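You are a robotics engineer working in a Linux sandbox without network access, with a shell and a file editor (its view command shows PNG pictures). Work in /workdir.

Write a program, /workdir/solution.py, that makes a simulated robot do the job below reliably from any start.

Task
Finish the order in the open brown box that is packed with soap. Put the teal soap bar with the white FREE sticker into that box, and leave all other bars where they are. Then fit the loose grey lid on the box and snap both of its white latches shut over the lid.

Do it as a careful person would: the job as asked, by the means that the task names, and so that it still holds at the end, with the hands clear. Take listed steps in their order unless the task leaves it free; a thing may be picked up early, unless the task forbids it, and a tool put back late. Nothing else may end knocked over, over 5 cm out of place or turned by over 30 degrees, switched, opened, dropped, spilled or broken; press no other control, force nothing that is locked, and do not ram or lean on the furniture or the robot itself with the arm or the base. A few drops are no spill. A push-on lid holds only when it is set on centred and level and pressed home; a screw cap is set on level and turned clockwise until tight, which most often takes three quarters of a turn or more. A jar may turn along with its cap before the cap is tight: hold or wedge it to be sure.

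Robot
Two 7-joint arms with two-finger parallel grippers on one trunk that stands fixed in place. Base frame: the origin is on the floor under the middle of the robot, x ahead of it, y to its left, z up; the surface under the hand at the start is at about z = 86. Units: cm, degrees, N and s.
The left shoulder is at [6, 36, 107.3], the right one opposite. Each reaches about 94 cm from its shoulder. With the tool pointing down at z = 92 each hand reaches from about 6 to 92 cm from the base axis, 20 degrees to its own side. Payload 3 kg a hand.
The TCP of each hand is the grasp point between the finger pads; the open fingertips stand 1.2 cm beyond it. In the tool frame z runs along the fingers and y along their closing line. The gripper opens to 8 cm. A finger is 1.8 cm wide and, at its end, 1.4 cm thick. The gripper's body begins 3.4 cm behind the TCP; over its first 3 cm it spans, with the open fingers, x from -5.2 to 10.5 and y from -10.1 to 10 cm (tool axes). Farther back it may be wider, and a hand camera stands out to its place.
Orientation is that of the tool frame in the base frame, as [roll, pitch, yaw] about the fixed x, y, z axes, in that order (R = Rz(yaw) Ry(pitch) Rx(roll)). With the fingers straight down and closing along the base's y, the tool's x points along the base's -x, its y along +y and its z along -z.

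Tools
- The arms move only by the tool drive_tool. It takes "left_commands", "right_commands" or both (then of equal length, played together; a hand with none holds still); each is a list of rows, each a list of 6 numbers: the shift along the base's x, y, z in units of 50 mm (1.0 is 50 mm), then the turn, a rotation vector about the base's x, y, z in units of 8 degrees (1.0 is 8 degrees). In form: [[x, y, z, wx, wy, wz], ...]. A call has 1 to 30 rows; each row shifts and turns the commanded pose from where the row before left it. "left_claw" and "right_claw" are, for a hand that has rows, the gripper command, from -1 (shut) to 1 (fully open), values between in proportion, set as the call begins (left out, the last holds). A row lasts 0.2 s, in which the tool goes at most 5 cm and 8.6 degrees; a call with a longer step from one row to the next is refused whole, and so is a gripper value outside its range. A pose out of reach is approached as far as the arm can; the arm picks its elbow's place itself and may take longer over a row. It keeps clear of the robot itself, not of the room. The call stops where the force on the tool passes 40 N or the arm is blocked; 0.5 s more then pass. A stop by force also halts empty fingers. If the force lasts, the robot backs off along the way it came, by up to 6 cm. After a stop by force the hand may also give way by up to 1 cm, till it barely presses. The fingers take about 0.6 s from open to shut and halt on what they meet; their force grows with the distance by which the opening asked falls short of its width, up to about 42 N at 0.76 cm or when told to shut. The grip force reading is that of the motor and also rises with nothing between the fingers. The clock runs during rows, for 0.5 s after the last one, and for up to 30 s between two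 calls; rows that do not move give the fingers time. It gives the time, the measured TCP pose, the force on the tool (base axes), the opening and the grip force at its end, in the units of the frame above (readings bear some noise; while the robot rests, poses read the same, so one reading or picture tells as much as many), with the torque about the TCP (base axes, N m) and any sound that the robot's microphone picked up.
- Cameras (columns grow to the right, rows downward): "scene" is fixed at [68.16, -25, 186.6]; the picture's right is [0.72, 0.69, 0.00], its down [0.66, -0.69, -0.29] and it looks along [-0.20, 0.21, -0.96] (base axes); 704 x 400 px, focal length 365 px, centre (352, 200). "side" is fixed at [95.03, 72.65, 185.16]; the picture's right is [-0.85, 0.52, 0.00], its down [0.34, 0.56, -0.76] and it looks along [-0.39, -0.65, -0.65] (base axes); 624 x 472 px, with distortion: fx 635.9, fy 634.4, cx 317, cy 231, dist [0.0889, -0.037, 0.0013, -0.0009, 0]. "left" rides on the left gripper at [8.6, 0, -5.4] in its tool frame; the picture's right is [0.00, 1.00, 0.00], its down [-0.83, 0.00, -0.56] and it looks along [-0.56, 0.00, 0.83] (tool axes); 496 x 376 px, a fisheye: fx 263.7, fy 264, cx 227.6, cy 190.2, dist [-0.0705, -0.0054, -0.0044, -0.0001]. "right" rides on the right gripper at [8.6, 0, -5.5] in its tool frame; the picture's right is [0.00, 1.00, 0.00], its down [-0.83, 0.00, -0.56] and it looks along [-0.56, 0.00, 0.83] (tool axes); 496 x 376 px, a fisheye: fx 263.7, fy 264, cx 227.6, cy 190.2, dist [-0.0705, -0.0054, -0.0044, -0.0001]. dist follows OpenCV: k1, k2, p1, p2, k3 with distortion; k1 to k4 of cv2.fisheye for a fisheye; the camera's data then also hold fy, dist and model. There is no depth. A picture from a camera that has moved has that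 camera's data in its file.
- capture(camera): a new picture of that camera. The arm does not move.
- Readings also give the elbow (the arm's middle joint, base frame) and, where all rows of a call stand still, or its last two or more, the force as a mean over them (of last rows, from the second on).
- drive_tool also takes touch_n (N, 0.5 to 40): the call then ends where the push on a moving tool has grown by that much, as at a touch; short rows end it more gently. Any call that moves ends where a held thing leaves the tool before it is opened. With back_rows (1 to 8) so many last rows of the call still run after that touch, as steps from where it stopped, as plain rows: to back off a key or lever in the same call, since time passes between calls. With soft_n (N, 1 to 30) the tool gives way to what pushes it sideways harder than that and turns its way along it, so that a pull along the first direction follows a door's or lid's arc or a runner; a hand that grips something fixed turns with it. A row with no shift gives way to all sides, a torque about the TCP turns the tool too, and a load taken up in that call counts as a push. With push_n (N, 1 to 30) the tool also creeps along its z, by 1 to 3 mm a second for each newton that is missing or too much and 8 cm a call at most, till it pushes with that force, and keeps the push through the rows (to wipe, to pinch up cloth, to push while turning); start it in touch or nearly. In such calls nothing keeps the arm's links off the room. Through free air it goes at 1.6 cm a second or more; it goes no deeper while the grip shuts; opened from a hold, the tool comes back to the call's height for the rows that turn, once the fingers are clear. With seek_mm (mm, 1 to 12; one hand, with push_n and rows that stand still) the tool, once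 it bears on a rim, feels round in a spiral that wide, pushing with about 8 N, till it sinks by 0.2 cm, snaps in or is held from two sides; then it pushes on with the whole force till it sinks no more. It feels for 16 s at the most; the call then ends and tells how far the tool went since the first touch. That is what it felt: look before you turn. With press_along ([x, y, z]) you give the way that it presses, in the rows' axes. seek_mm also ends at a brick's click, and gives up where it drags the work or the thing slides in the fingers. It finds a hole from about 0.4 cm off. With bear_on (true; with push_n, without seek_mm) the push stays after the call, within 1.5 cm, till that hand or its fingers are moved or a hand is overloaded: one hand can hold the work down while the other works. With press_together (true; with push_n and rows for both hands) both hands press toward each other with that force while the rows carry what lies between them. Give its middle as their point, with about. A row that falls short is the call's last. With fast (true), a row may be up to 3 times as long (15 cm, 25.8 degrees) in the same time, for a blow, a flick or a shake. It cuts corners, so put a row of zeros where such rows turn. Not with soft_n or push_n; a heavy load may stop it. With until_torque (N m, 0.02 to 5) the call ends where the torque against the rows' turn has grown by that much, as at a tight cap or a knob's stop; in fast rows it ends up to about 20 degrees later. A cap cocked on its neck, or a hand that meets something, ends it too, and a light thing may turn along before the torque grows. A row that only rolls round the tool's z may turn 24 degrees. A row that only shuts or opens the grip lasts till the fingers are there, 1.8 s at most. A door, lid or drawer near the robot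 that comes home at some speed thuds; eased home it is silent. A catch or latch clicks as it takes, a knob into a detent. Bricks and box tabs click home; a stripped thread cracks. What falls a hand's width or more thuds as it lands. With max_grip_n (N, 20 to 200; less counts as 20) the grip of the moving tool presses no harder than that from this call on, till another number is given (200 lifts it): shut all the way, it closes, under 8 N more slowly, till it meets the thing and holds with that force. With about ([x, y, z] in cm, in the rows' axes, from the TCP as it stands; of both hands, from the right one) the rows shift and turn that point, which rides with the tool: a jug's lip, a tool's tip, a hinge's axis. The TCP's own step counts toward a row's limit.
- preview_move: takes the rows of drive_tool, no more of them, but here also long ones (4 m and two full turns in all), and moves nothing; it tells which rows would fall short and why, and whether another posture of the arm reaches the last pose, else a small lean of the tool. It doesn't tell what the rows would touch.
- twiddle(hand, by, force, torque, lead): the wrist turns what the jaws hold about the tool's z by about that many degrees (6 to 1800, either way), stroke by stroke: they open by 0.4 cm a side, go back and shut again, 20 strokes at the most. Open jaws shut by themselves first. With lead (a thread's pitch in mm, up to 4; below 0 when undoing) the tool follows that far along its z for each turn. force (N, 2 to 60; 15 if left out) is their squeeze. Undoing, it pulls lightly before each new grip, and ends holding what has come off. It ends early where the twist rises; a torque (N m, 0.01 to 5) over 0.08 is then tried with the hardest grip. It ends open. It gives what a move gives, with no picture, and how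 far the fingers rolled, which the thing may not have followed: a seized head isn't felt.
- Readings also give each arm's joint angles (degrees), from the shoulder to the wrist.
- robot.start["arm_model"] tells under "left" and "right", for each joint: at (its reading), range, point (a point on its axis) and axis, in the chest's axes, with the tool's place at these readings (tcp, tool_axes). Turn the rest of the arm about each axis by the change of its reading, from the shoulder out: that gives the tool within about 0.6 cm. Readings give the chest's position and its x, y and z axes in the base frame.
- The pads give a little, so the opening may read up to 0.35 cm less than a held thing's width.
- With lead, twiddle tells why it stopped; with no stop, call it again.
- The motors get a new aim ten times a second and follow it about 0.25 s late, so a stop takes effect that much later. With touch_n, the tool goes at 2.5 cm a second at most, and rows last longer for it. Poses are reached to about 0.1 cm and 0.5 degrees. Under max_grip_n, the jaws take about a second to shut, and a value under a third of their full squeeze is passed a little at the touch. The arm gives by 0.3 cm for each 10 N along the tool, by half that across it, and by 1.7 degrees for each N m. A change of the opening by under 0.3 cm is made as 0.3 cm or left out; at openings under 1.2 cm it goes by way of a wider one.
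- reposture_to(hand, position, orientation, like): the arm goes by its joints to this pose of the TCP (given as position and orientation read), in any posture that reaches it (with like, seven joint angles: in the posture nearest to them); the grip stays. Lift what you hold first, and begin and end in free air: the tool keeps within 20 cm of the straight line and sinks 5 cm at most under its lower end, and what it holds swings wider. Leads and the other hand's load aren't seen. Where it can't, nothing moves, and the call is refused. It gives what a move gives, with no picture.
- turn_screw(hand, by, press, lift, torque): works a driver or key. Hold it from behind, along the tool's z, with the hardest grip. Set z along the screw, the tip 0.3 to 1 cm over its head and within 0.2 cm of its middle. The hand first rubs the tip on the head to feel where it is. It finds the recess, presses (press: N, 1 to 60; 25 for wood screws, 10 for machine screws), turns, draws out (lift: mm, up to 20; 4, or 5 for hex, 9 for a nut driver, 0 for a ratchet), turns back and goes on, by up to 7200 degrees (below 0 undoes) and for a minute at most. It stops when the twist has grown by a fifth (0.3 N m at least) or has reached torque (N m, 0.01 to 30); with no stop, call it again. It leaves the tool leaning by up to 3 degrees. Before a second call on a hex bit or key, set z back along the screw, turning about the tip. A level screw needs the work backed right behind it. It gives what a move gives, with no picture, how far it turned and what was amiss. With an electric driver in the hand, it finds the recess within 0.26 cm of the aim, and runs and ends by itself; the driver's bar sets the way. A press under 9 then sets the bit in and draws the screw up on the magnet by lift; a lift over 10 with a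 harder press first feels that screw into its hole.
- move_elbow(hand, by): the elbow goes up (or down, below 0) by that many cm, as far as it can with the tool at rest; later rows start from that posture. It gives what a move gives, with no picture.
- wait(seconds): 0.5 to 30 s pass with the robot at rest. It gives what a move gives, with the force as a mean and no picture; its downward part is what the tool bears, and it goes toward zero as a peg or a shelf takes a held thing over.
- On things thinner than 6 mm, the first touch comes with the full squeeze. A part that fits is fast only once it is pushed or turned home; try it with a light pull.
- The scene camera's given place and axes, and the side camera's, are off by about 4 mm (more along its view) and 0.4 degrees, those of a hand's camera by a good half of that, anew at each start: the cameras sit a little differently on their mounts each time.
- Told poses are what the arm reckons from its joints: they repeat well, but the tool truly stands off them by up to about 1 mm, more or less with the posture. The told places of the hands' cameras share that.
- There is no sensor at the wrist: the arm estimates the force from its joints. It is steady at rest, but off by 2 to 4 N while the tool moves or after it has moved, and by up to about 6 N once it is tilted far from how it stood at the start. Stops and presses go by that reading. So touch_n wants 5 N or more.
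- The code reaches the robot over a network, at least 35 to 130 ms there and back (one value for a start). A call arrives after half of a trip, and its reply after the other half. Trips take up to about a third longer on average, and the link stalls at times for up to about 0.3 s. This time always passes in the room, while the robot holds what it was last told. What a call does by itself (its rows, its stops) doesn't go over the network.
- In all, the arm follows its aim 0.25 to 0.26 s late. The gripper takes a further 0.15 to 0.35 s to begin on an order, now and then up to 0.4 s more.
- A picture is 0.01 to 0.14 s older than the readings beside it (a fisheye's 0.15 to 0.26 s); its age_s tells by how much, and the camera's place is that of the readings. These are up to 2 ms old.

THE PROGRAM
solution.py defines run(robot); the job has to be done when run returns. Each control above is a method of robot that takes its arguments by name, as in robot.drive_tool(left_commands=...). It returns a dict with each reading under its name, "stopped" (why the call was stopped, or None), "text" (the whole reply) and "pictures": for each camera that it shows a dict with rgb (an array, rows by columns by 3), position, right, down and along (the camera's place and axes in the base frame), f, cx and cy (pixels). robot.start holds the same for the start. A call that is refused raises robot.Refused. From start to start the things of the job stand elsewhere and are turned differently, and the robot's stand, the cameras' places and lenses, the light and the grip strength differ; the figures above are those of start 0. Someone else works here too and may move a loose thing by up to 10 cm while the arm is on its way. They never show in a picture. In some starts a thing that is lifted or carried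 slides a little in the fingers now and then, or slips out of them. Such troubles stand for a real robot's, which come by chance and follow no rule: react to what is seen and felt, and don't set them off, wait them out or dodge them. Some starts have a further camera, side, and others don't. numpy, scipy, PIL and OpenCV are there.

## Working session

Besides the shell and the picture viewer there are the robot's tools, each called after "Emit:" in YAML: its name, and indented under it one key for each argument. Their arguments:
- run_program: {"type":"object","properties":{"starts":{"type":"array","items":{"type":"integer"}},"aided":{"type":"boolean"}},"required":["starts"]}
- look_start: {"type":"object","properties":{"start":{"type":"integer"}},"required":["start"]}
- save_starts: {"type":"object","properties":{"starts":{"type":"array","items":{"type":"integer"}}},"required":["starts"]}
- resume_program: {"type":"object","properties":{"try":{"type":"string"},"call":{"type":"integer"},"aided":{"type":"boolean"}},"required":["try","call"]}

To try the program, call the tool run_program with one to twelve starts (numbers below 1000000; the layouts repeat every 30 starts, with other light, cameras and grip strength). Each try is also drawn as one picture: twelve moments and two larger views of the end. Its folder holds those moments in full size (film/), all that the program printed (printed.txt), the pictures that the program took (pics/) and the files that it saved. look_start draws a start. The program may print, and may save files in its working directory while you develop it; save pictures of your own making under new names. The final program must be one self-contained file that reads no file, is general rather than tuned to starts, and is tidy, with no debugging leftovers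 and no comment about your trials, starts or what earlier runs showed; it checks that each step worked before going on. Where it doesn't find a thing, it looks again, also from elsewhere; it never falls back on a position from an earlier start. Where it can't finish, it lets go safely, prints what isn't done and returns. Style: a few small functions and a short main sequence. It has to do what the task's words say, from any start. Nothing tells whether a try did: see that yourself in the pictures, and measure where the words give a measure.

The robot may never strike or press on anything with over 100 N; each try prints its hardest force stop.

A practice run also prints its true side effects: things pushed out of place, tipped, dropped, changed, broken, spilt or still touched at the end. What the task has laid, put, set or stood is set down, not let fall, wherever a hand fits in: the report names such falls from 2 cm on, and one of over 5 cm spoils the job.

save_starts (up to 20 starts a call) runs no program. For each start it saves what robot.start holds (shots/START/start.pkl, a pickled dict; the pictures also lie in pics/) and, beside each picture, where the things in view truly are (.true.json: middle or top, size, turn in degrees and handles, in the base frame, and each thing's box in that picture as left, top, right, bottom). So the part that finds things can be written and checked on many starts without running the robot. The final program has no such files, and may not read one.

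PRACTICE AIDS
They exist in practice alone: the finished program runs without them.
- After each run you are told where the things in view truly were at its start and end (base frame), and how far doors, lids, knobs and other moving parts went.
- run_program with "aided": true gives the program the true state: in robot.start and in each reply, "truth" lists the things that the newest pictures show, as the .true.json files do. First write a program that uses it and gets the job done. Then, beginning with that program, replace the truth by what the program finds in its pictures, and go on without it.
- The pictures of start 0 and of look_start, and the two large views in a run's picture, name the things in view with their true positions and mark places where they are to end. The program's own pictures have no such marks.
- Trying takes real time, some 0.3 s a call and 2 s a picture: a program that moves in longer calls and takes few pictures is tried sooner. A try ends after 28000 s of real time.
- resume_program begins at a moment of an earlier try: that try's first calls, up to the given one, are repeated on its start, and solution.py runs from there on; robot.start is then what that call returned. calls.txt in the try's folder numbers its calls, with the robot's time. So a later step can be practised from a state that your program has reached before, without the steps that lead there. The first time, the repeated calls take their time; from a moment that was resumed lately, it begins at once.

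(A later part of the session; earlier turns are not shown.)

```bash
cd /workdir; ls shots/26 shots/26/pics; mkdir -p view; python3 - <<'E'
import pickle, json, numpy as np, cv2, glob
for i in range(30):
    s=pickle.load(open(f'shots/{i}/start.pkl','rb'))
    P=s['pictures']
    T={}
    for f in glob.glob(f'shots/{i}/pics/*.true.json'):
        for t in json.load(open(f))['things']:
            T[t['name']]=t
    print(i, {c:(p['rgb'].shape[:2], round(p['f']), p.get('model')) for c,p in P.items()}, 'scene', P['scene']['position'] if 'scene' in P else None, s['left_position'], s['right_position'], s['chest position'])
    for n,t in T.items():
        if n!='soap bar': print('    ',n,{k:v for k,v in t.items() if k not in('name','box','moves','shut_open')})
E
```

```text
shots/26:
pics
start.pkl

shots/26/pics:
000_left.json
000_left.png
000_right.json
000_right.png
000_scene.json
000_scene.png
000_side.json
000_side.png
0 {'scene': ((400, 704), 365, None), 'right': ((376, 496), 264, 'fisheye'), 'left': ((376, 496), 264, 'fisheye'), 'side': ((472, 624), 636, 'radial')} scene [ 68.16 -25.   186.6 ] [59.14, 19.34, 125.55] [57.71, -31.06, 128.02] [0.01, 0.0, 107.29]
     stickered soap bar {'centre': [47.8, 16.0, 87.0], 'size': [11.5, 6.1, 2.1], 'yaw': 30.0, 'tilt': 0, 'foot_top_z': [86.0, 88.1]}
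     storage box {'centre': [68.7, -13.3, 93.0], 'size': [28.7, 21.1, 14.0], 'yaw': -88.0, 'tilt': 0, 'foot_top_z': [86.0, 100.0]}
     left box-one latch {'centre': [68.1, 1.6, 98.2], 'handles': [[68.0, 3.0, 98.0]], 'axis': [-1.0, -0.04, 0.0], 'pivot': [68.1, 1.0, 99.1], 'now': 170.0}
     right box-one latch {'centre': [69.2, -28.1, 98.2], 'handles': [[69.3, -29.6, 98.0]], 'axis': [1.0, 0.04, 0.0], 'pivot': [69.2, -27.5, 99.1], 'now': 170.0}
1 {'scene': ((400, 704), 394, None), 'right': ((376, 496), 264, 'fisheye'), 'left': ((376, 496), 264, 'fisheye'), 'side': ((472, 624), 524, 'radial')} scene [ 56.36  -1.08 196.81] [51.29, 25.77, 122.42] [56.9, -23.69, 130.95] [-0.01, 0.0, 107.31]
     stickered soap bar {'centre': [43.6, 35.7, 87.0], 'size': [11.5, 6.1, 2.1], 'yaw': -41.0, 'tilt': 0, 'foot_top_z': [86.0, 88.1]}
     storage box {'centre': [73.7, -3.3, 93.0], 'size': [28.7, 21.1, 14.0], 'yaw': -88.0, 'tilt': 0, 'foot_top_z': [86.0, 100.0]}
     left box-one latch {'centre': [73.1, 11.6, 98.2], 'handles': [[73.0, 13.0, 98.0]], 'axis': [-1.0, -0.04, 0.0], 'pivot': [73.1, 11.0, 99.1], 'now': 170.0}
     right box-one latch {'centre': [74.2, -18.1, 98.2], 'handles': [[74.3, -19.6, 98.0]], 'axis': [1.0, 0.04, 0.0], 'pivot': [74.2, -17.5, 99.1], 'now': 170.0}
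     box lid {'centre': [49.0, 0.0, 86.7], 'size': [29.8, 22.2, 1.4], 'yaw': -90.0, 'tilt': 0, 'foot_top_z': [86.0, 87.4]}
2 {'scene': ((400, 704), 439, None), 'right': ((376, 496), 264, 'fisheye'), 'left': ((376, 496), 264, 'fisheye'), 'side': ((472, 624), 465, 'radial')} scene [ 56.16  21.94 197.02] [46.81, 12.8, 129.86] [49.48, -22.74, 123.21] [0.01, -0.01, 107.29]
     stickered soap bar {'centre': [58.3, 36.7, 87.0], 'size': [11.5, 6.1, 2.1], 'yaw': -146.0, 'tilt': 0, 'foot_top_z': [86.0, 88.1]}
     storage box {'centre': [68.7, -8.3, 93.0], 'size': [28.7, 21.1, 14.0], 'yaw': -88.0, 'tilt': 0, 'foot_top_z': [86.0, 100.0]}
     left box-one latch {'centre': [68.1, 6.6, 98.2], 'handles': [[68.0, 8.0, 98.0]], 'axis': [-1.0, -0.04, 0.0], 'pivot': [68.1, 6.0, 99.1], 'now': 170.0}
     right box-one latch {'centre': [69.2, -23.1, 98.2], 'handles': [[69.3, -24.6, 98.0]], 'axis': [1.0, 0.04, 0.0], 'pivot': [69.2, -22.5, 99.1], 'now': 170.0}
     box lid {'centre': [44.0, -5.0, 86.7], 'size': [29.8, 22.2, 1.4], 'yaw': -90.0, 'tilt': 0, 'foot_top_z': [86.0, 87.4]}
3 {'scene': ((400, 704), 516, None), 'right': ((376, 496), 264, 'fisheye'), 'left': ((376, 496), 264, 'fisheye'), 'side': ((472, 624), 435, 'radial')} scene [ 44.01 -27.93 195.17] [53.52, 16.56, 129.47] [53.42, -39.64, 126.81] [-0.01, 0.0, 107.31]
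     stickered soap bar {'centre': [71.7, 22.5, 87.0], 'size': [11.5, 6.1, 2.1], 'yaw': 19.0, 'tilt': 0, 'foot_top_z': [86.0, 88.1]}
     storage box {'centre': [63.7, -13.2, 93.0], 'size': [28.7, 21.1, 14.0], 'yaw': -88.0, 'tilt': 0, 'foot_top_z': [86.0, 100.0]}
     left box-one latch {'centre': [63.1, 1.6, 98.2], 'handles': [[63.0, 3.1, 98.0]], 'axis': [-1.0, -0.04, 0.0], 'pivot': [63.1, 1.0, 99.1], 'now': 170.0}
     right box-one latch {'centre': [64.2, -28.1, 98.2], 'handles': [[64.3, -29.6, 98.0]], 'axis': [1.0, 0.04, 0.0], 'pivot': [64.2, -27.5, 99.1], 'now': 170.0}
4 {'scene': ((400, 704), 448, None), 'right': ((376, 496), 264, 'fisheye'), 'left': ((376, 496), 264, 'fisheye'), 'side': ((472, 624), 447, 'radial')} scene [ 62.37   1.86 196.58] [47.42, 10.44, 129.12] [47.65, -22.81, 124.88] [0.0, 0.01, 107.29]
     stickered soap bar {'centre': [59.4, 32.0, 87.0], 'size': [11.5, 6.1, 2.1], 'yaw': -178.0, 'tilt': 0, 'foot_top_z': [86.0, 88.1]}
     storage box {'centre': [73.7, -13.3, 93.0], 'size': [28.7, 21.1, 14.0], 'yaw': -88.0, 'tilt': 0, 'foot_top_z': [86.0, 100.0]}
     left box-one latch {'centre': [73.1, 1.6, 98.2], 'handles': [[73.0, 3.0, 98.0]], 'axis': [-1.0, -0.04, 0.0], 'pivot': [73.1, 1.0, 99.1], 'now': 170.0}
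     right box-one latch {'centre': [74.2, -28.1, 98.2], 'handles': [[74.3, -29.6, 98.0]], 'axis': [1.0, 0.04, 0.0], 'pivot': [74.2, -27.5, 99.1], 'now': 170.0}
     box lid {'centre': [49.0, -10.0, 86.7], 'size': [29.8, 22.2, 1.4], 'yaw': -90.0, 'tilt': 0, 'foot_top_z': [86.0, 87.4]}
5 {'scene': ((400, 704), 550, None), 'right': ((376, 496), 264, 'fisheye'), 'left': ((376, 496), 264, 'fisheye'), 'side': ((472, 624), 538, 'radial')} scene [ 44.32   6.31 229.97] [56.57, 9.45, 123.23] [50.08, -29.75, 130.94] [-0.01, -0.0, 107.31]
     stickered soap bar {'centre': [44.5, 21.9, 87.0], 'size': [11.5, 6.1, 2.1], 'yaw': -29.0, 'tilt': 0, 'foot_top_z': [86.0, 88.1]}
     storage box {'centre': [68.7, -13.2, 93.0], 'size': [28.7, 21.1, 14.0], 'yaw': -88.0, 'tilt': 0, 'foot_top_z': [86.0, 100.0]}
     left box-one latch {'centre': [68.1, 1.6, 98.2], 'handles': [[68.0, 3.1, 98.0]], 'axis': [-1.0, -0.04, 0.0], 'pivot': [68.1, 1.0, 99.1], 'now': 170.0}
     right box-one latch {'centre': [69.2, -28.1, 98.2], 'handles': [[69.3, -29.6, 98.0]], 'axis': [1.0, 0.04, 0.0], 'pivot': [69.2, -27.5, 99.1], 'now': 170.0}
     box lid {'centre': [44.0, -10.0, 86.7], 'size': [29.8, 22.2, 1.4], 'yaw': -90.0, 'tilt': 0, 'foot_top_z': [86.0, 87.4]}
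6 {'scene': ((400, 704), 550, None), 'right': ((376, 496), 264, 'fisheye'), 'left': ((376, 496), 264, 'fisheye'), 'side': ((472, 624), 519, 'radial')} scene [ 58.3  -26.54 223.51] [55.56, 8.67, 126.25] [44.37, -33.6, 124.09] [-0.01, 0.0, 107.29]
     stickered soap bar {'centre': [44.4, 23.7, 87.0], 'size': [11.5, 6.1, 2.1], 'yaw': -150.0, 'tilt': 0, 'foot_top_z': [86.0, 88.1]}
     storage box {'centre': [63.7, -13.3, 93.0], 'size': [28.7, 21.1, 14.0], 'yaw': -88.0, 'tilt': 0, 'foot_top_z': [86.0, 100.0]}
     left box-one latch {'centre': [63.1, 1.6, 98.2], 'handles': [[63.0, 3.0, 98.0]], 'axis': [-1.0, -0.04, 0.0], 'pivot': [63.1, 1.0, 99.1], 'now': 170.0}
     right box-one latch {'centre': [64.2, -28.1, 98.2], 'handles': [[64.3, -29.6, 98.0]], 'axis': [1.0, 0.04, 0.0], 'pivot': [64.2, -27.5, 99.1], 'now': 170.0}
7 {'scene': ((400, 704), 472, None), 'right': ((376, 496), 264, 'fisheye'), 'left': ((376, 496), 264, 'fisheye'), 'side': ((472, 624), 579, 'radial')} scene [ 76.1   -4.03 186.69] [47.7, 8.94, 129.03] [47.16, -27.18, 121.24] [0.0, 0.0, 107.29]
     stickered soap bar {'centre': [46.5, 18.4, 87.0], 'size': [11.5, 6.1, 2.1], 'yaw': -17.0, 'tilt': 0, 'foot_top_z': [86.0, 88.1]}
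     storage box {'centre': [63.7, -13.3, 93.0], 'size': [28.7, 21.1, 14.0], 'yaw': -88.0, 'tilt': 0, 'foot_top_z': [86.0, 100.0]}
     left box-one latch {'centre': [63.1, 1.6, 98.2], 'handles': [[63.0, 3.0, 98.0]], 'axis': [-1.0, -0.04, 0.0], 'pivot': [63.1, 1.0, 99.1], 'now': 170.0}
     right box-one latch {'centre': [64.2, -28.1, 98.2], 'handles': [[64.3, -29.6, 98.0]], 'axis': [1.0, 0.04, 0.0], 'pivot': [64.2, -27.5, 99.1], 'now': 170.0}
     box lid {'centre': [39.0, -10.0, 86.7], 'size': [29.8, 22.2, 1.4], 'yaw': -90.0, 'tilt': 0, 'foot_top_z': [86.0, 87.4]}
8 {'scene': ((400, 704), 514, None), 'right': ((376, 496), 264, 'fisheye'), 'left': ((376, 496), 264, 'fisheye'), 'side': ((472, 624), 447, 'radial')} scene [ 59.98  17.78 195.85] [46.21, 14.65, 131.77] [49.58, -33.89, 125.29] [-0.01, 0.01, 107.3]
     stickered soap bar {'centre': [51.5, 33.3, 87.0], 'size': [11.5, 6.1, 2.1], 'yaw': -101.0, 'tilt': 0, 'foot_top_z': [86.0, 88.1]}
     storage box {'centre': [63.7, -13.3, 93.0], 'size': [28.7, 21.1, 14.0], 'yaw': -88.0, 'tilt': 0, 'foot_top_z': [86.0, 100.0]}
     left box-one latch {'centre': [63.1, 1.6, 98.2], 'handles': [[63.0, 3.0, 98.0]], 'axis': [-1.0, -0.04, 0.0], 'pivot': [63.1, 1.0, 99.1], 'now': 170.0}
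     right box-one latch {'centre': [64.2, -28.1, 98.2], 'handles': [[64.3, -29.6, 98.0]], 'axis': [1.0, 0.04, 0.0], 'pivot': [64.2, -27.5, 99.1], 'now': 170.0}
9 {'scene': ((400, 704), 528, None), 'right': ((376, 496), 264, 'fisheye'), 'left': ((376, 496), 264, 'fisheye'), 'side': ((472, 624), 480, 'radial')} scene [ 15.19 -13.14 191.31] [62.96, 15.1, 124.26] [53.81, -35.81, 122.87] [0.01, -0.02, 107.29]
     stickered soap bar {'centre': [39.8, 30.3, 87.0], 'size': [11.5, 6.1, 2.1], 'yaw': 154.0, 'tilt': 0, 'foot_top_z': [86.0, 88.1]}
     storage box {'centre': [68.7, -13.2, 93.0], 'size': [28.7, 21.1, 14.0], 'yaw': -88.0, 'tilt': 0, 'foot_top_z': [86.0, 100.0]}
     left box-one latch {'centre': [68.1, 1.6, 98.2], 'handles': [[68.0, 3.1, 98.0]], 'axis': [-1.0, -0.04, 0.0], 'pivot': [68.1, 1.0, 99.1], 'now': 170.0}
     right box-one latch {'centre': [69.2, -28.1, 98.2], 'handles': [[69.3, -29.6, 98.0]], 'axis': [1.0, 0.04, 0.0], 'pivot': [69.2, -27.5, 99.1], 'now': 170.0}
10 {'scene': ((400, 704), 504, None), 'right': ((376, 496), 264, 'fisheye'), 'left': ((376, 496), 264, 'fisheye'), 'side': ((472, 624), 498, 'radial')} scene [ 33.58  -5.34 193.74] [60.34, 20.53, 123.92] [51.62, -31.12, 123.03] [-0.01, -0.01, 107.29]
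     stickered soap bar {'centre': [38.7, 24.3, 87.0], 'size': [11.5, 6.1, 2.1], 'yaw': -144.0, 'tilt': 0, 'foot_top_z': [86.0, 88.1]}
     storage box {'centre': [68.7, -13.2, 93.0], 'size': [28.7, 21.1, 14.0], 'yaw': -88.0, 'tilt': 0, 'foot_top_z': [86.0, 100.0]}
     left box-one latch {'centre': [68.1, 1.6, 98.2], 'handles': [[68.0, 3.1, 98.0]], 'axis': [-1.0, -0.04, 0.0], 'pivot': [68.1, 1.0, 99.1], 'now': 170.0}
     right box-one latch {'centre': [69.2, -28.1, 98.2], 'handles': [[69.3, -29.6, 98.0]], 'axis': [1.0, 0.04, 0.0], 'pivot': [69.2, -27.5, 99.1], 'now': 170.0}
     box lid {'centre': [44.0, -10.0, 86.7], 'size': [29.8, 22.2, 1.4], 'yaw': -90.0, 'tilt': 0, 'foot_top_z': [86.0, 87.4]}
11 {'scene': ((400, 704), 448, None), 'right': ((376, 496), 264, 'fisheye'), 'left': ((376, 496), 264, 'fisheye'), 'side': ((472, 624), 450, 'radial')} scene [ 25.07   5.99 190.49] [57.93, 23.04, 131.43] [57.86, -31.88, 129.23] [0.01, 0.0, 107.29]
     stickered soap bar {'centre': [53.6, 28.4, 87.0], 'size': [11.5, 6.1, 2.1], 'yaw': 74.0, 'tilt': 0, 'foot_top_z': [86.0, 88.1]}
     storage box {'centre': [68.7, -8.3, 93.0], 'size': [28.7, 21.1, 14.0], 'yaw': -88.0, 'tilt': 0, 'foot_top_z': [86.0, 100.0]}
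     left box-one latch {'centre': [68.1, 6.6, 98.2], 'handles': [[68.0, 8.0, 98.0]], 'axis': [-1.0, -0.04, 0.0], 'pivot': [68.1, 6.0, 99.1], 'now': 170.0}
     right box-one latch {'centre': [69.2, -23.1, 98.2], 'handles': [[69.3, -24.6, 98.0]], 'axis': [1.0, 0.04, 0.0], 'pivot': [69.2, -22.5, 99.1], 'now': 170.0}
12 {'scene': ((400, 704), 420, None), 'right': ((376, 496), 264, 'fisheye'), 'left': ((376, 496), 264, 'fisheye'), 'side': ((472, 624), 578, 'radial')} scene [ 51.65 -21.77 191.09] [58.99, 21.13, 129.53] [48.47, -24.01, 123.13] [-0.0, 0.01, 107.3]
     stickered soap bar {'centre': [31.8, 16.5, 87.0], 'size': [11.5, 6.1, 2.1], 'yaw': -25.0, 'tilt': 0, 'foot_top_z': [86.0, 88.1]}
     storage box {'centre': [63.7, -8.3, 93.0], 'size': [28.7, 21.1, 14.0], 'yaw': -88.0, 'tilt': 0, 'foot_top_z': [86.0, 100.0]}
     left box-one latch {'centre': [63.1, 6.6, 98.2], 'handles': [[63.0, 8.0, 98.0]], 'axis': [-1.0, -0.04, 0.0], 'pivot': [63.1, 6.0, 99.1], 'now': 170.0}
     right box-one latch {'centre': [64.2, -23.1, 98.2], 'handles': [[64.3, -24.6, 98.0]], 'axis': [1.0, 0.04, 0.0], 'pivot': [64.2, -22.5, 99.1], 'now': 170.0}
     box lid {'centre': [39.0, -5.0, 86.7], 'size': [29.8, 22.2, 1.4], 'yaw': -90.0, 'tilt': 0, 'foot_top_z': [86.0, 87.4]}
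13 {'scene': ((400, 704), 413, None), 'right': ((376, 496), 264, 'fisheye'), 'left': ((376, 496), 264, 'fisheye'), 'side': ((472, 624), 636, 'radial')} scene [ 61.52 -15.73 192.45] [43.38, 21.77, 131.55] [50.09, -17.69, 124.85] [0.02, 0.01, 107.32]
     stickered soap bar {'centre': [29.9, 28.0, 87.0], 'size': [11.5, 6.1, 2.1], 'yaw': -89.0, 'tilt': 0, 'foot_top_z': [86.0, 88.1]}
     storage box {'centre': [63.7, -3.3, 93.0], 'size': [28.7, 21.1, 14.0], 'yaw': -88.0, 'tilt': 0, 'foot_top_z': [86.0, 100.0]}
     left box-one latch {'centre': [63.1, 11.6, 98.2], 'handles': [[63.0, 13.0, 98.0]], 'axis': [-1.0, -0.04, 0.0], 'pivot': [63.1, 11.0, 99.1], 'now': 170.0}
     right box-one latch {'centre': [64.2, -18.1, 98.2], 'handles': [[64.3, -19.6, 98.0]], 'axis': [1.0, 0.04, 0.0], 'pivot': [64.2, -17.5, 99.1], 'now': 170.0}
14 {'scene': ((400, 704), 387, None), 'right': ((376, 496), 264, 'fisheye'), 'left': ((376, 496), 264, 'fisheye'), 'side': ((472, 624), 540, 'radial')} scene [ 62.97 -19.27 185.71] [63.78, 19.79, 125.73] [54.17, -29.03, 128.09] [0.0, 0.01, 107.3]
     stickered soap bar {'centre': [45.3, 26.2, 87.0], 'size': [11.5, 6.1, 2.1], 'yaw': 97.0, 'tilt': 0, 'foot_top_z': [86.0, 88.1]}
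     storage box {'centre': [63.7, -3.3, 93.0], 'size': [28.7, 21.1, 14.0], 'yaw': -88.0, 'tilt': 0, 'foot_top_z': [86.0, 100.0]}
     left box-one latch {'centre': [63.1, 11.6, 98.2], 'handles': [[63.0, 13.0, 98.0]], 'axis': [-1.0, -0.04, 0.0], 'pivot': [63.1, 11.0, 99.1], 'now': 170.0}
     right box-one latch {'centre': [64.2, -18.1, 98.2], 'handles': [[64.3, -19.6, 98.0]], 'axis': [1.0, 0.04, 0.0], 'pivot': [64.2, -17.5, 99.1], 'now': 170.0}
15 {'scene': ((400, 704), 550, None), 'right': ((376, 496), 264, 'fisheye'), 'left': ((376, 496), 264, 'fisheye'), 'side': ((472, 624), 410, 'radial')} scene [ 31.8  -10.62 193.65] [57.59, 12.96, 126.68] [44.94, -25.98, 127.91] [0.01, 0.02, 107.29]
     stickered soap bar {'centre': [36.7, 26.4, 87.0], 'size': [11.5, 6.1, 2.1], 'yaw': -93.0, 'tilt': 0, 'foot_top_z': [86.0, 88.1]}
     storage box {'centre': [68.7, -8.2, 93.0], 'size': [28.7, 21.1, 14.0], 'yaw': -88.0, 'tilt': 0, 'foot_top_z': [86.0, 100.0]}
     left box-one latch {'centre': [68.1, 6.6, 98.2], 'handles': [[68.0, 8.1, 98.0]], 'axis': [-1.0, -0.04, 0.0], 'pivot': [68.1, 6.0, 99.1], 'now': 170.0}
     right box-one latch {'centre': [69.2, -23.1, 98.2], 'handles': [[69.3, -24.6, 98.0]], 'axis': [1.0, 0.04, 0.0], 'pivot': [69.2, -22.5, 99.1], 'now': 170.0}
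16 {'scene': ((400, 704), 519, None), 'right': ((376, 496), 264, 'fisheye'), 'left': ((376, 496), 264, 'fisheye'), 'side': ((472, 624), 636, 'radial')} scene [ 15.52 -23.72 190.9 ] [52.42, 18.42, 128.79] [55.83, -39.35, 123.77] [0.01, -0.02, 107.31]
     stickered soap bar {'centre': [38.6, 26.8, 87.0], 'size': [11.5, 6.1, 2.1], 'yaw': -53.0, 'tilt': 0, 'foot_top_z': [86.0, 88.1]}
     storage box {'centre': [63.7, -13.2, 93.0], 'size': [28.7, 21.1, 14.0], 'yaw': -88.0, 'tilt': 0, 'foot_top_z': [86.0, 100.0]}
     left box-one latch {'centre': [63.1, 1.6, 98.2], 'handles': [[63.0, 3.1, 98.0]], 'axis': [-1.0, -0.04, 0.0], 'pivot': [63.1, 1.0, 99.1], 'now': 170.0}
     right box-one latch {'centre': [64.2, -28.1, 98.2], 'handles': [[64.3, -29.6, 98.0]], 'axis': [1.0, 0.04, 0.0], 'pivot': [64.2, -27.5, 99.1], 'now': 170.0}
17 {'scene': ((400, 704), 396, None), 'right': ((376, 496), 264, 'fisheye'), 'left': ((376, 496), 264, 'fisheye'), 'side': ((472, 624), 501, 'radial')} scene [ 54.95  10.78 193.18] [53.71, 13.49, 126.76] [50.26, -20.13, 127.15] [0.01, 0.0, 107.32]
     stickered soap bar {'centre': [77.7, 27.1, 87.0], 'size': [11.5, 6.1, 2.1], 'yaw': -40.0, 'tilt': 0, 'foot_top_z': [86.0, 88.1]}
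     storage box {'centre': [73.7, -8.2, 93.0], 'size': [28.7, 21.1, 14.0], 'yaw': -88.0, 'tilt': 0, 'foot_top_z': [86.0, 100.0]}
     left box-one latch {'centre': [73.1, 6.6, 98.2], 'handles': [[73.0, 8.1, 98.0]], 'axis': [-1.0, -0.04, 0.0], 'pivot': [73.1, 6.0, 99.1], 'now': 170.0}
     right box-one latch {'centre': [74.2, -23.1, 98.2], 'handles': [[74.3, -24.6, 98.0]], 'axis': [1.0, 0.04, 0.0], 'pivot': [74.2, -22.5, 99.1], 'now': 170.0}
     box lid {'centre': [49.0, -5.0, 86.7], 'size': [29.8, 22.2, 1.4], 'yaw': -90.0, 'tilt': 0, 'foot_top_z': [86.0, 87.4]}
18 {'scene': ((400, 704), 550, None), 'right': ((376, 496), 264, 'fisheye'), 'left': ((376, 496), 264, 'fisheye'), 'side': ((472, 624), 543, 'radial')} scene [ 59.31   5.46 195.58] [46.14, 14.92, 130.72] [58.17, -31.19, 131.44] [0.0, 0.02, 107.3]
     stickered soap bar {'centre': [47.6, 30.2, 87.0], 'size': [11.5, 6.1, 2.1], 'yaw': -124.0, 'tilt': 0, 'foot_top_z': [86.0, 88.1]}
     storage box {'centre': [73.7, -3.3, 93.0], 'size': [28.7, 21.1, 14.0], 'yaw': -88.0, 'tilt': 0, 'foot_top_z': [86.0, 100.0]}
     left box-one latch {'centre': [73.1, 11.6, 98.2], 'handles': [[73.0, 13.0, 98.0]], 'axis': [-1.0, -0.04, 0.0], 'pivot': [73.1, 11.0, 99.1], 'now': 170.0}
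     right box-one latch {'centre': [74.2, -18.1, 98.2], 'handles': [[74.3, -19.6, 98.0]], 'axis': [1.0, 0.04, 0.0], 'pivot': [74.2, -17.5, 99.1], 'now': 170.0}
19 {'scene': ((400, 704), 550, None), 'right': ((376, 496), 264, 'fisheye'), 'left': ((376, 496), 264, 'fisheye'), 'side': ((472, 624), 504, 'radial')} scene [ 54.44  19.06 228.8 ] [52.42, 13.46, 124.71] [53.01, -24.05, 121.42] [-0.01, -0.02, 107.3]
     stickered soap bar {'centre': [51.1, 33.0, 87.0], 'size': [11.5, 6.1, 2.1], 'yaw': -91.0, 'tilt': 0, 'foot_top_z': [86.0, 88.1]}
     storage box {'centre': [73.7, -8.3, 93.0], 'size': [28.7, 21.1, 14.0], 'yaw': -88.0, 'tilt': 0, 'foot_top_z': [86.0, 100.0]}
     left box-one latch {'centre': [73.1, 6.6, 98.2], 'handles': [[73.0, 8.0, 98.0]], 'axis': [-1.0, -0.04, 0.0], 'pivot': [73.1, 6.0, 99.1], 'now': 170.0}
     right box-one latch {'centre': [74.2, -23.1, 98.2], 'handles': [[74.3, -24.6, 98.0]], 'axis': [1.0, 0.04, 0.0], 'pivot': [74.2, -22.5, 99.1], 'now': 170.0}
     box lid {'centre': [49.0, -5.0, 86.7], 'size': [29.8, 22.2, 1.4], 'yaw': -90.0, 'tilt': 0, 'foot_top_z': [86.0, 87.4]}
20 {'scene': ((400, 704), 550, None), 'right': ((376, 496), 264, 'fisheye'), 'left': ((376, 496), 264, 'fisheye'), 'side': ((472, 624), 472, 'radial')} scene [ 56.33   4.97 199.53] [47.67, 9.04, 126.13] [53.94, -40.57, 131.26] [-0.01, -0.0, 107.28]
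     stickered soap bar {'centre': [44.9, 33.1, 87.0], 'size': [11.5, 6.1, 2.1], 'yaw': -144.0, 'tilt': 0, 'foot_top_z': [86.0, 88.1]}
     storage box {'centre': [63.7, -13.2, 93.0], 'size': [28.7, 21.1, 14.0], 'yaw': -88.0, 'tilt': 0, 'foot_top_z': [86.0, 100.0]}
     left box-one latch {'centre': [63.1, 1.6, 98.2], 'handles': [[63.0, 3.1, 98.0]], 'axis': [-1.0, -0.04, 0.0], 'pivot': [63.1, 1.0, 99.1], 'now': 170.0}
     right box-one latch {'centre': [64.2, -28.1, 98.2], 'handles': [[64.3, -29.6, 98.0]], 'axis': [1.0, 0.04, 0.0], 'pivot': [64.2, -27.5, 99.1], 'now': 170.0}
     box lid {'centre': [39.0, -10.0, 86.7], 'size': [29.8, 22.2, 1.4], 'yaw': -90.0, 'tilt': 0, 'foot_top_z': [86.0, 87.4]}
21 {'scene': ((400, 704), 302, None), 'right': ((376, 496), 264, 'fisheye'), 'left': ((376, 496), 264, 'fisheye'), 'side': ((472, 624), 512, 'radial')} scene [ 55.44  -6.45 196.65] [47.17, 11.39, 125.12] [45.71, -25.25, 122.31] [-0.0, -0.0, 107.3]
     stickered soap bar {'centre': [48.7, 37.0, 87.0], 'size': [11.5, 6.1, 2.1], 'yaw': -126.0, 'tilt': 0, 'foot_top_z': [86.0, 88.1]}
     storage box {'centre': [68.7, -13.2, 93.0], 'size': [28.7, 21.1, 14.0], 'yaw': -88.0, 'tilt': 0, 'foot_top_z': [86.0, 100.0]}
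     left box-one latch {'centre': [68.1, 1.6, 98.2], 'handles': [[68.0, 3.1, 98.0]], 'axis': [-1.0, -0.04, 0.0], 'pivot': [68.1, 1.0, 99.1], 'now': 170.0}
     right box-one latch {'centre': [69.2, -28.1, 98.2], 'handles': [[69.3, -29.6, 98.0]], 'axis': [1.0, 0.04, 0.0], 'pivot': [69.2, -27.5, 99.1], 'now': 170.0}
     box lid {'centre': [44.0, -10.0, 86.7], 'size': [29.8, 22.2, 1.4], 'yaw': -90.0, 'tilt': 0, 'foot_top_z': [86.0, 87.4]}
22 {'scene': ((400, 704), 422, None), 'right': ((376, 496), 264, 'fisheye'), 'left': ((376, 496), 264, 'fisheye'), 'side': ((472, 624), 636, 'radial')} scene [ 62.27  -6.91 188.11] [46.67, 13.27, 123.96] [52.16, -24.09, 128.2] [-0.0, -0.0, 107.29]
     stickered soap bar {'centre': [42.3, 17.0, 87.0], 'size': [11.5, 6.1, 2.1], 'yaw': 5.0, 'tilt': 0, 'foot_top_z': [86.0, 88.1]}
     storage box {'centre': [63.7, -8.3, 93.0], 'size': [28.7, 21.1, 14.0], 'yaw': -88.0, 'tilt': 0, 'foot_top_z': [86.0, 100.0]}
     left box-one latch {'centre': [63.1, 6.6, 98.2], 'handles': [[63.0, 8.0, 98.0]], 'axis': [-1.0, -0.04, 0.0], 'pivot': [63.1, 6.0, 99.1], 'now': 170.0}
     right box-one latch {'centre': [64.2, -23.1, 98.2], 'handles': [[64.3, -24.6, 98.0]], 'axis': [1.0, 0.04, 0.0], 'pivot': [64.2, -22.5, 99.1], 'now': 170.0}
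     box lid {'centre': [39.0, -5.0, 86.7], 'size': [29.8, 22.2, 1.4], 'yaw': -90.0, 'tilt': 0, 'foot_top_z': [86.0, 87.4]}
23 {'scene': ((400, 704), 550, None), 'right': ((376, 496), 264, 'fisheye'), 'left': ((376, 496), 264, 'fisheye'), 'side': ((472, 624), 509, 'radial')} scene [ 72.25  27.37 192.09] [46.83, 12.71, 130.55] [52.3, -29.06, 124.33] [0.01, -0.02, 107.32]
     stickered soap bar {'centre': [39.5, 28.4, 87.0], 'size': [11.5, 6.1, 2.1], 'yaw': 130.0, 'tilt': 0, 'foot_top_z': [86.0, 88.1]}
     storage box {'centre': [68.7, -13.2, 93.0], 'size': [28.7, 21.1, 14.0], 'yaw': -88.0, 'tilt': 0, 'foot_top_z': [86.0, 100.0]}
     left box-one latch {'centre': [68.1, 1.6, 98.2], 'handles': [[68.0, 3.1, 98.0]], 'axis': [-1.0, -0.04, 0.0], 'pivot': [68.1, 1.0, 99.1], 'now': 170.0}
     right box-one latch {'centre': [69.2, -28.1, 98.2], 'handles': [[69.3, -29.6, 98.0]], 'axis': [1.0, 0.04, 0.0], 'pivot': [69.2, -27.5, 99.1], 'now': 170.0}
     box lid {'centre': [44.0, -10.0, 86.7], 'size': [29.8, 22.2, 1.4], 'yaw': -90.0, 'tilt': 0, 'foot_top_z': [86.0, 87.4]}
24 {'scene': ((400, 704), 483, None), 'right': ((376, 496), 264, 'fisheye'), 'left': ((376, 496), 264, 'fisheye'), 'side': ((472, 624), 505, 'radial')} scene [ 46.97  35.61 189.28] [46.71, 13.21, 126.57] [49.68, -19.79, 127.55] [0.01, -0.0, 107.32]
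     stickered soap bar {'centre': [40.0, 27.8, 87.0], 'size': [11.5, 6.1, 2.1], 'yaw': 25.0, 'tilt': 0, 'foot_top_z': [86.0, 88.1]}
     storage box {'centre': [68.7, -8.2, 93.0], 'size': [28.7, 21.1, 14.0], 'yaw': -88.0, 'tilt': 0, 'foot_top_z': [86.0, 100.0]}
     left box-one latch {'centre': [68.1, 6.6, 98.2], 'handles': [[68.0, 8.1, 98.0]], 'axis': [-1.0, -0.04, 0.0], 'pivot': [68.1, 6.0, 99.1], 'now': 170.0}
     right box-one latch {'centre': [69.2, -23.1, 98.2], 'handles': [[69.3, -24.6, 98.0]], 'axis': [1.0, 0.04, 0.0], 'pivot': [69.2, -22.5, 99.1], 'now': 170.0}
     box lid {'centre': [44.0, -5.0, 86.7], 'size': [29.8, 22.2, 1.4], 'yaw': -90.0, 'tilt': 0, 'foot_top_z': [86.0, 87.4]}
25 {'scene': ((400, 704), 538, None), 'right': ((376, 496), 264, 'fisheye'), 'left': ((376, 496), 264, 'fisheye'), 'side': ((472, 624), 636, 'radial')} scene [ 52.73   9.74 191.78] [47.26, 10.99, 126.64] [58.49, -32.4, 122.68] [-0.01, -0.0, 107.31]
     stickered soap bar {'centre': [48.3, 31.5, 87.0], 'size': [11.5, 6.1, 2.1], 'yaw': 149.0, 'tilt': 0, 'foot_top_z': [86.0, 88.1]}
     storage box {'centre': [68.7, -8.3, 93.0], 'size': [28.7, 21.1, 14.0], 'yaw': -88.0, 'tilt': 0, 'foot_top_z': [86.0, 100.0]}
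     left box-one latch {'centre': [68.1, 6.6, 98.2], 'handles': [[68.0, 8.0, 98.0]], 'axis': [-1.0, -0.04, 0.0], 'pivot': [68.1, 6.0, 99.1], 'now': 170.0}
     right box-one latch {'centre': [69.2, -23.1, 98.2], 'handles': [[69.3, -24.6, 98.0]], 'axis': [1.0, 0.04, 0.0], 'pivot': [69.2, -22.5, 99.1], 'now': 170.0}
     box lid {'centre': [44.0, -5.0, 86.7], 'size': [29.8, 22.2, 1.4], 'yaw': -90.0, 'tilt': 0, 'foot_top_z': [86.0, 87.4]}
26 {'scene': ((400, 704), 550, None), 'right': ((376, 496), 264, 'fisheye'), 'left': ((376, 496), 264, 'fisheye'), 'side': ((472, 624), 495, 'radial')} scene [ 71.8   50.22 225.79] [59.19, 26.76, 122.71] [58.8, -30.07, 129.13] [-0.0, 0.01, 107.31]
27 {'scene': ((400, 704), 490, None), 'right': ((376, 496), 264, 'fisheye'), 'left': ((376, 496), 264, 'fisheye'), 'side': ((472, 624), 485, 'radial')} scene [ 42.78  -4.75 190.17] [62.54, 31.13, 127.03] [54.85, -24.96, 128.37] [-0.02, 0.02, 107.31]
     stickered soap bar {'centre': [59.6, 30.5, 87.0], 'size': [11.5, 6.1, 2.1], 'yaw': 159.0, 'tilt': 0, 'foot_top_z': [86.0, 88.1]}
     storage box {'centre': [73.7, -3.3, 93.0], 'size': [28.7, 21.1, 14.0], 'yaw': -88.0, 'tilt': 0, 'foot_top_z': [86.0, 100.0]}
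     left box-one latch {'centre': [73.1, 11.6, 98.2], 'handles': [[73.0, 13.0, 98.0]], 'axis': [-1.0, -0.04, 0.0], 'pivot': [73.1, 11.0, 99.1], 'now': 170.0}
     right box-one latch {'centre': [74.2, -18.1, 98.2], 'handles': [[74.3, -19.6, 98.0]], 'axis': [1.0, 0.04, 0.0], 'pivot': [74.2, -17.5, 99.1], 'now': 170.0}
28 {'scene': ((400, 704), 348, None), 'right': ((376, 496), 264, 'fisheye'), 'left': ((376, 496), 264, 'fisheye'), 'side': ((472, 624), 537, 'radial')} scene [ 17.13   9.91 188.42] [57.81, 24.75, 128.33] [57.31, -25.8, 129.51] [-0.01, 0.0, 107.29]
     stickered soap bar {'centre': [38.4, 19.4, 87.0], 'size': [11.5, 6.1, 2.1], 'yaw': 61.0, 'tilt': 0, 'foot_top_z': [86.0, 88.1]}
     storage box {'centre': [68.7, -8.3, 93.0], 'size': [28.7, 21.1, 14.0], 'yaw': -88.0, 'tilt': 0, 'foot_top_z': [86.0, 100.0]}
     left box-one latch {'centre': [68.1, 6.6, 98.2], 'handles': [[68.0, 8.0, 98.0]], 'axis': [-1.0, -0.04, 0.0], 'pivot': [68.1, 6.0, 99.1], 'now': 170.0}
     right box-one latch {'centre': [69.2, -23.1, 98.2], 'handles': [[69.3, -24.6, 98.0]], 'axis': [1.0, 0.04, 0.0], 'pivot': [69.2, -22.5, 99.1], 'now': 170.0}
29 {'scene': ((400, 704), 431, None), 'right': ((376, 496), 264, 'fisheye'), 'left': ((376, 496), 264, 'fisheye'), 'side': ((472, 624), 549, 'radial')} scene [ 71.31  -2.68 188.59] [57.16, 24.76, 130.27] [49.79, -31.24, 128.52] [0.01, -0.01, 107.3]
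     stickered soap bar {'centre': [48.8, 21.5, 87.0], 'size': [11.5, 6.1, 2.1], 'yaw': -98.0, 'tilt': 0, 'foot_top_z': [86.0, 88.1]}
     storage box {'centre': [68.7, -8.3, 93.0], 'size': [28.7, 21.1, 14.0], 'yaw': -88.0, 'tilt': 0, 'foot_top_z': [86.0, 100.0]}
     left box-one latch {'centre': [68.1, 6.6, 98.2], 'handles': [[68.0, 8.0, 98.0]], 'axis': [-1.0, -0.04, 0.0], 'pivot': [68.1, 6.0, 99.1], 'now': 170.0}
     right box-one latch {'centre': [69.2, -23.1, 98.2], 'handles': [[69.3, -24.6, 98.0]], 'axis': [1.0, 0.04, 0.0], 'pivot': [69.2, -22.5, 99.1], 'now': 170.0}
```

```bash
cd /workdir; python3 - <<'E'
import pickle, json, numpy as np, cv2, glob
def sheet(ids,cam,name,cols=3):
    ims=[]
    for i in ids:
        s=pickle.load(open(f'shots/{i}/start.pkl','rb'))
        im=s['pictures'][cam]['rgb'][:,:,::-1].copy()
        cv2.putText(im,str(i),(5,20),0,0.7,(0,255,255),2)
        ims.append(im)
    rows=[np.hstack(ims[k:k+cols]) for k in range(0,len(ims),cols)]
    cv2.imwrite(name,np.vstack(rows))
sheet(range(0,12),'scene','view/sc_a.jpg')
sheet(range(12,24),'scene','view/sc_b.jpg')
sheet(range(24,30),'scene','view/sc_c.jpg')
s=pickle.load(open(f'shots/0/start.pkl','rb'))
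for c in s['pictures']:
    cv2.imwrite(f'view/s0_{c}.png',cv2.resize(s['pictures'][c]['rgb'][:,:,::-1],None,fx=2.2,fy=2.2,interpolation=cv2.INTER_CUBIC))
E
```

```text
(no output)
```

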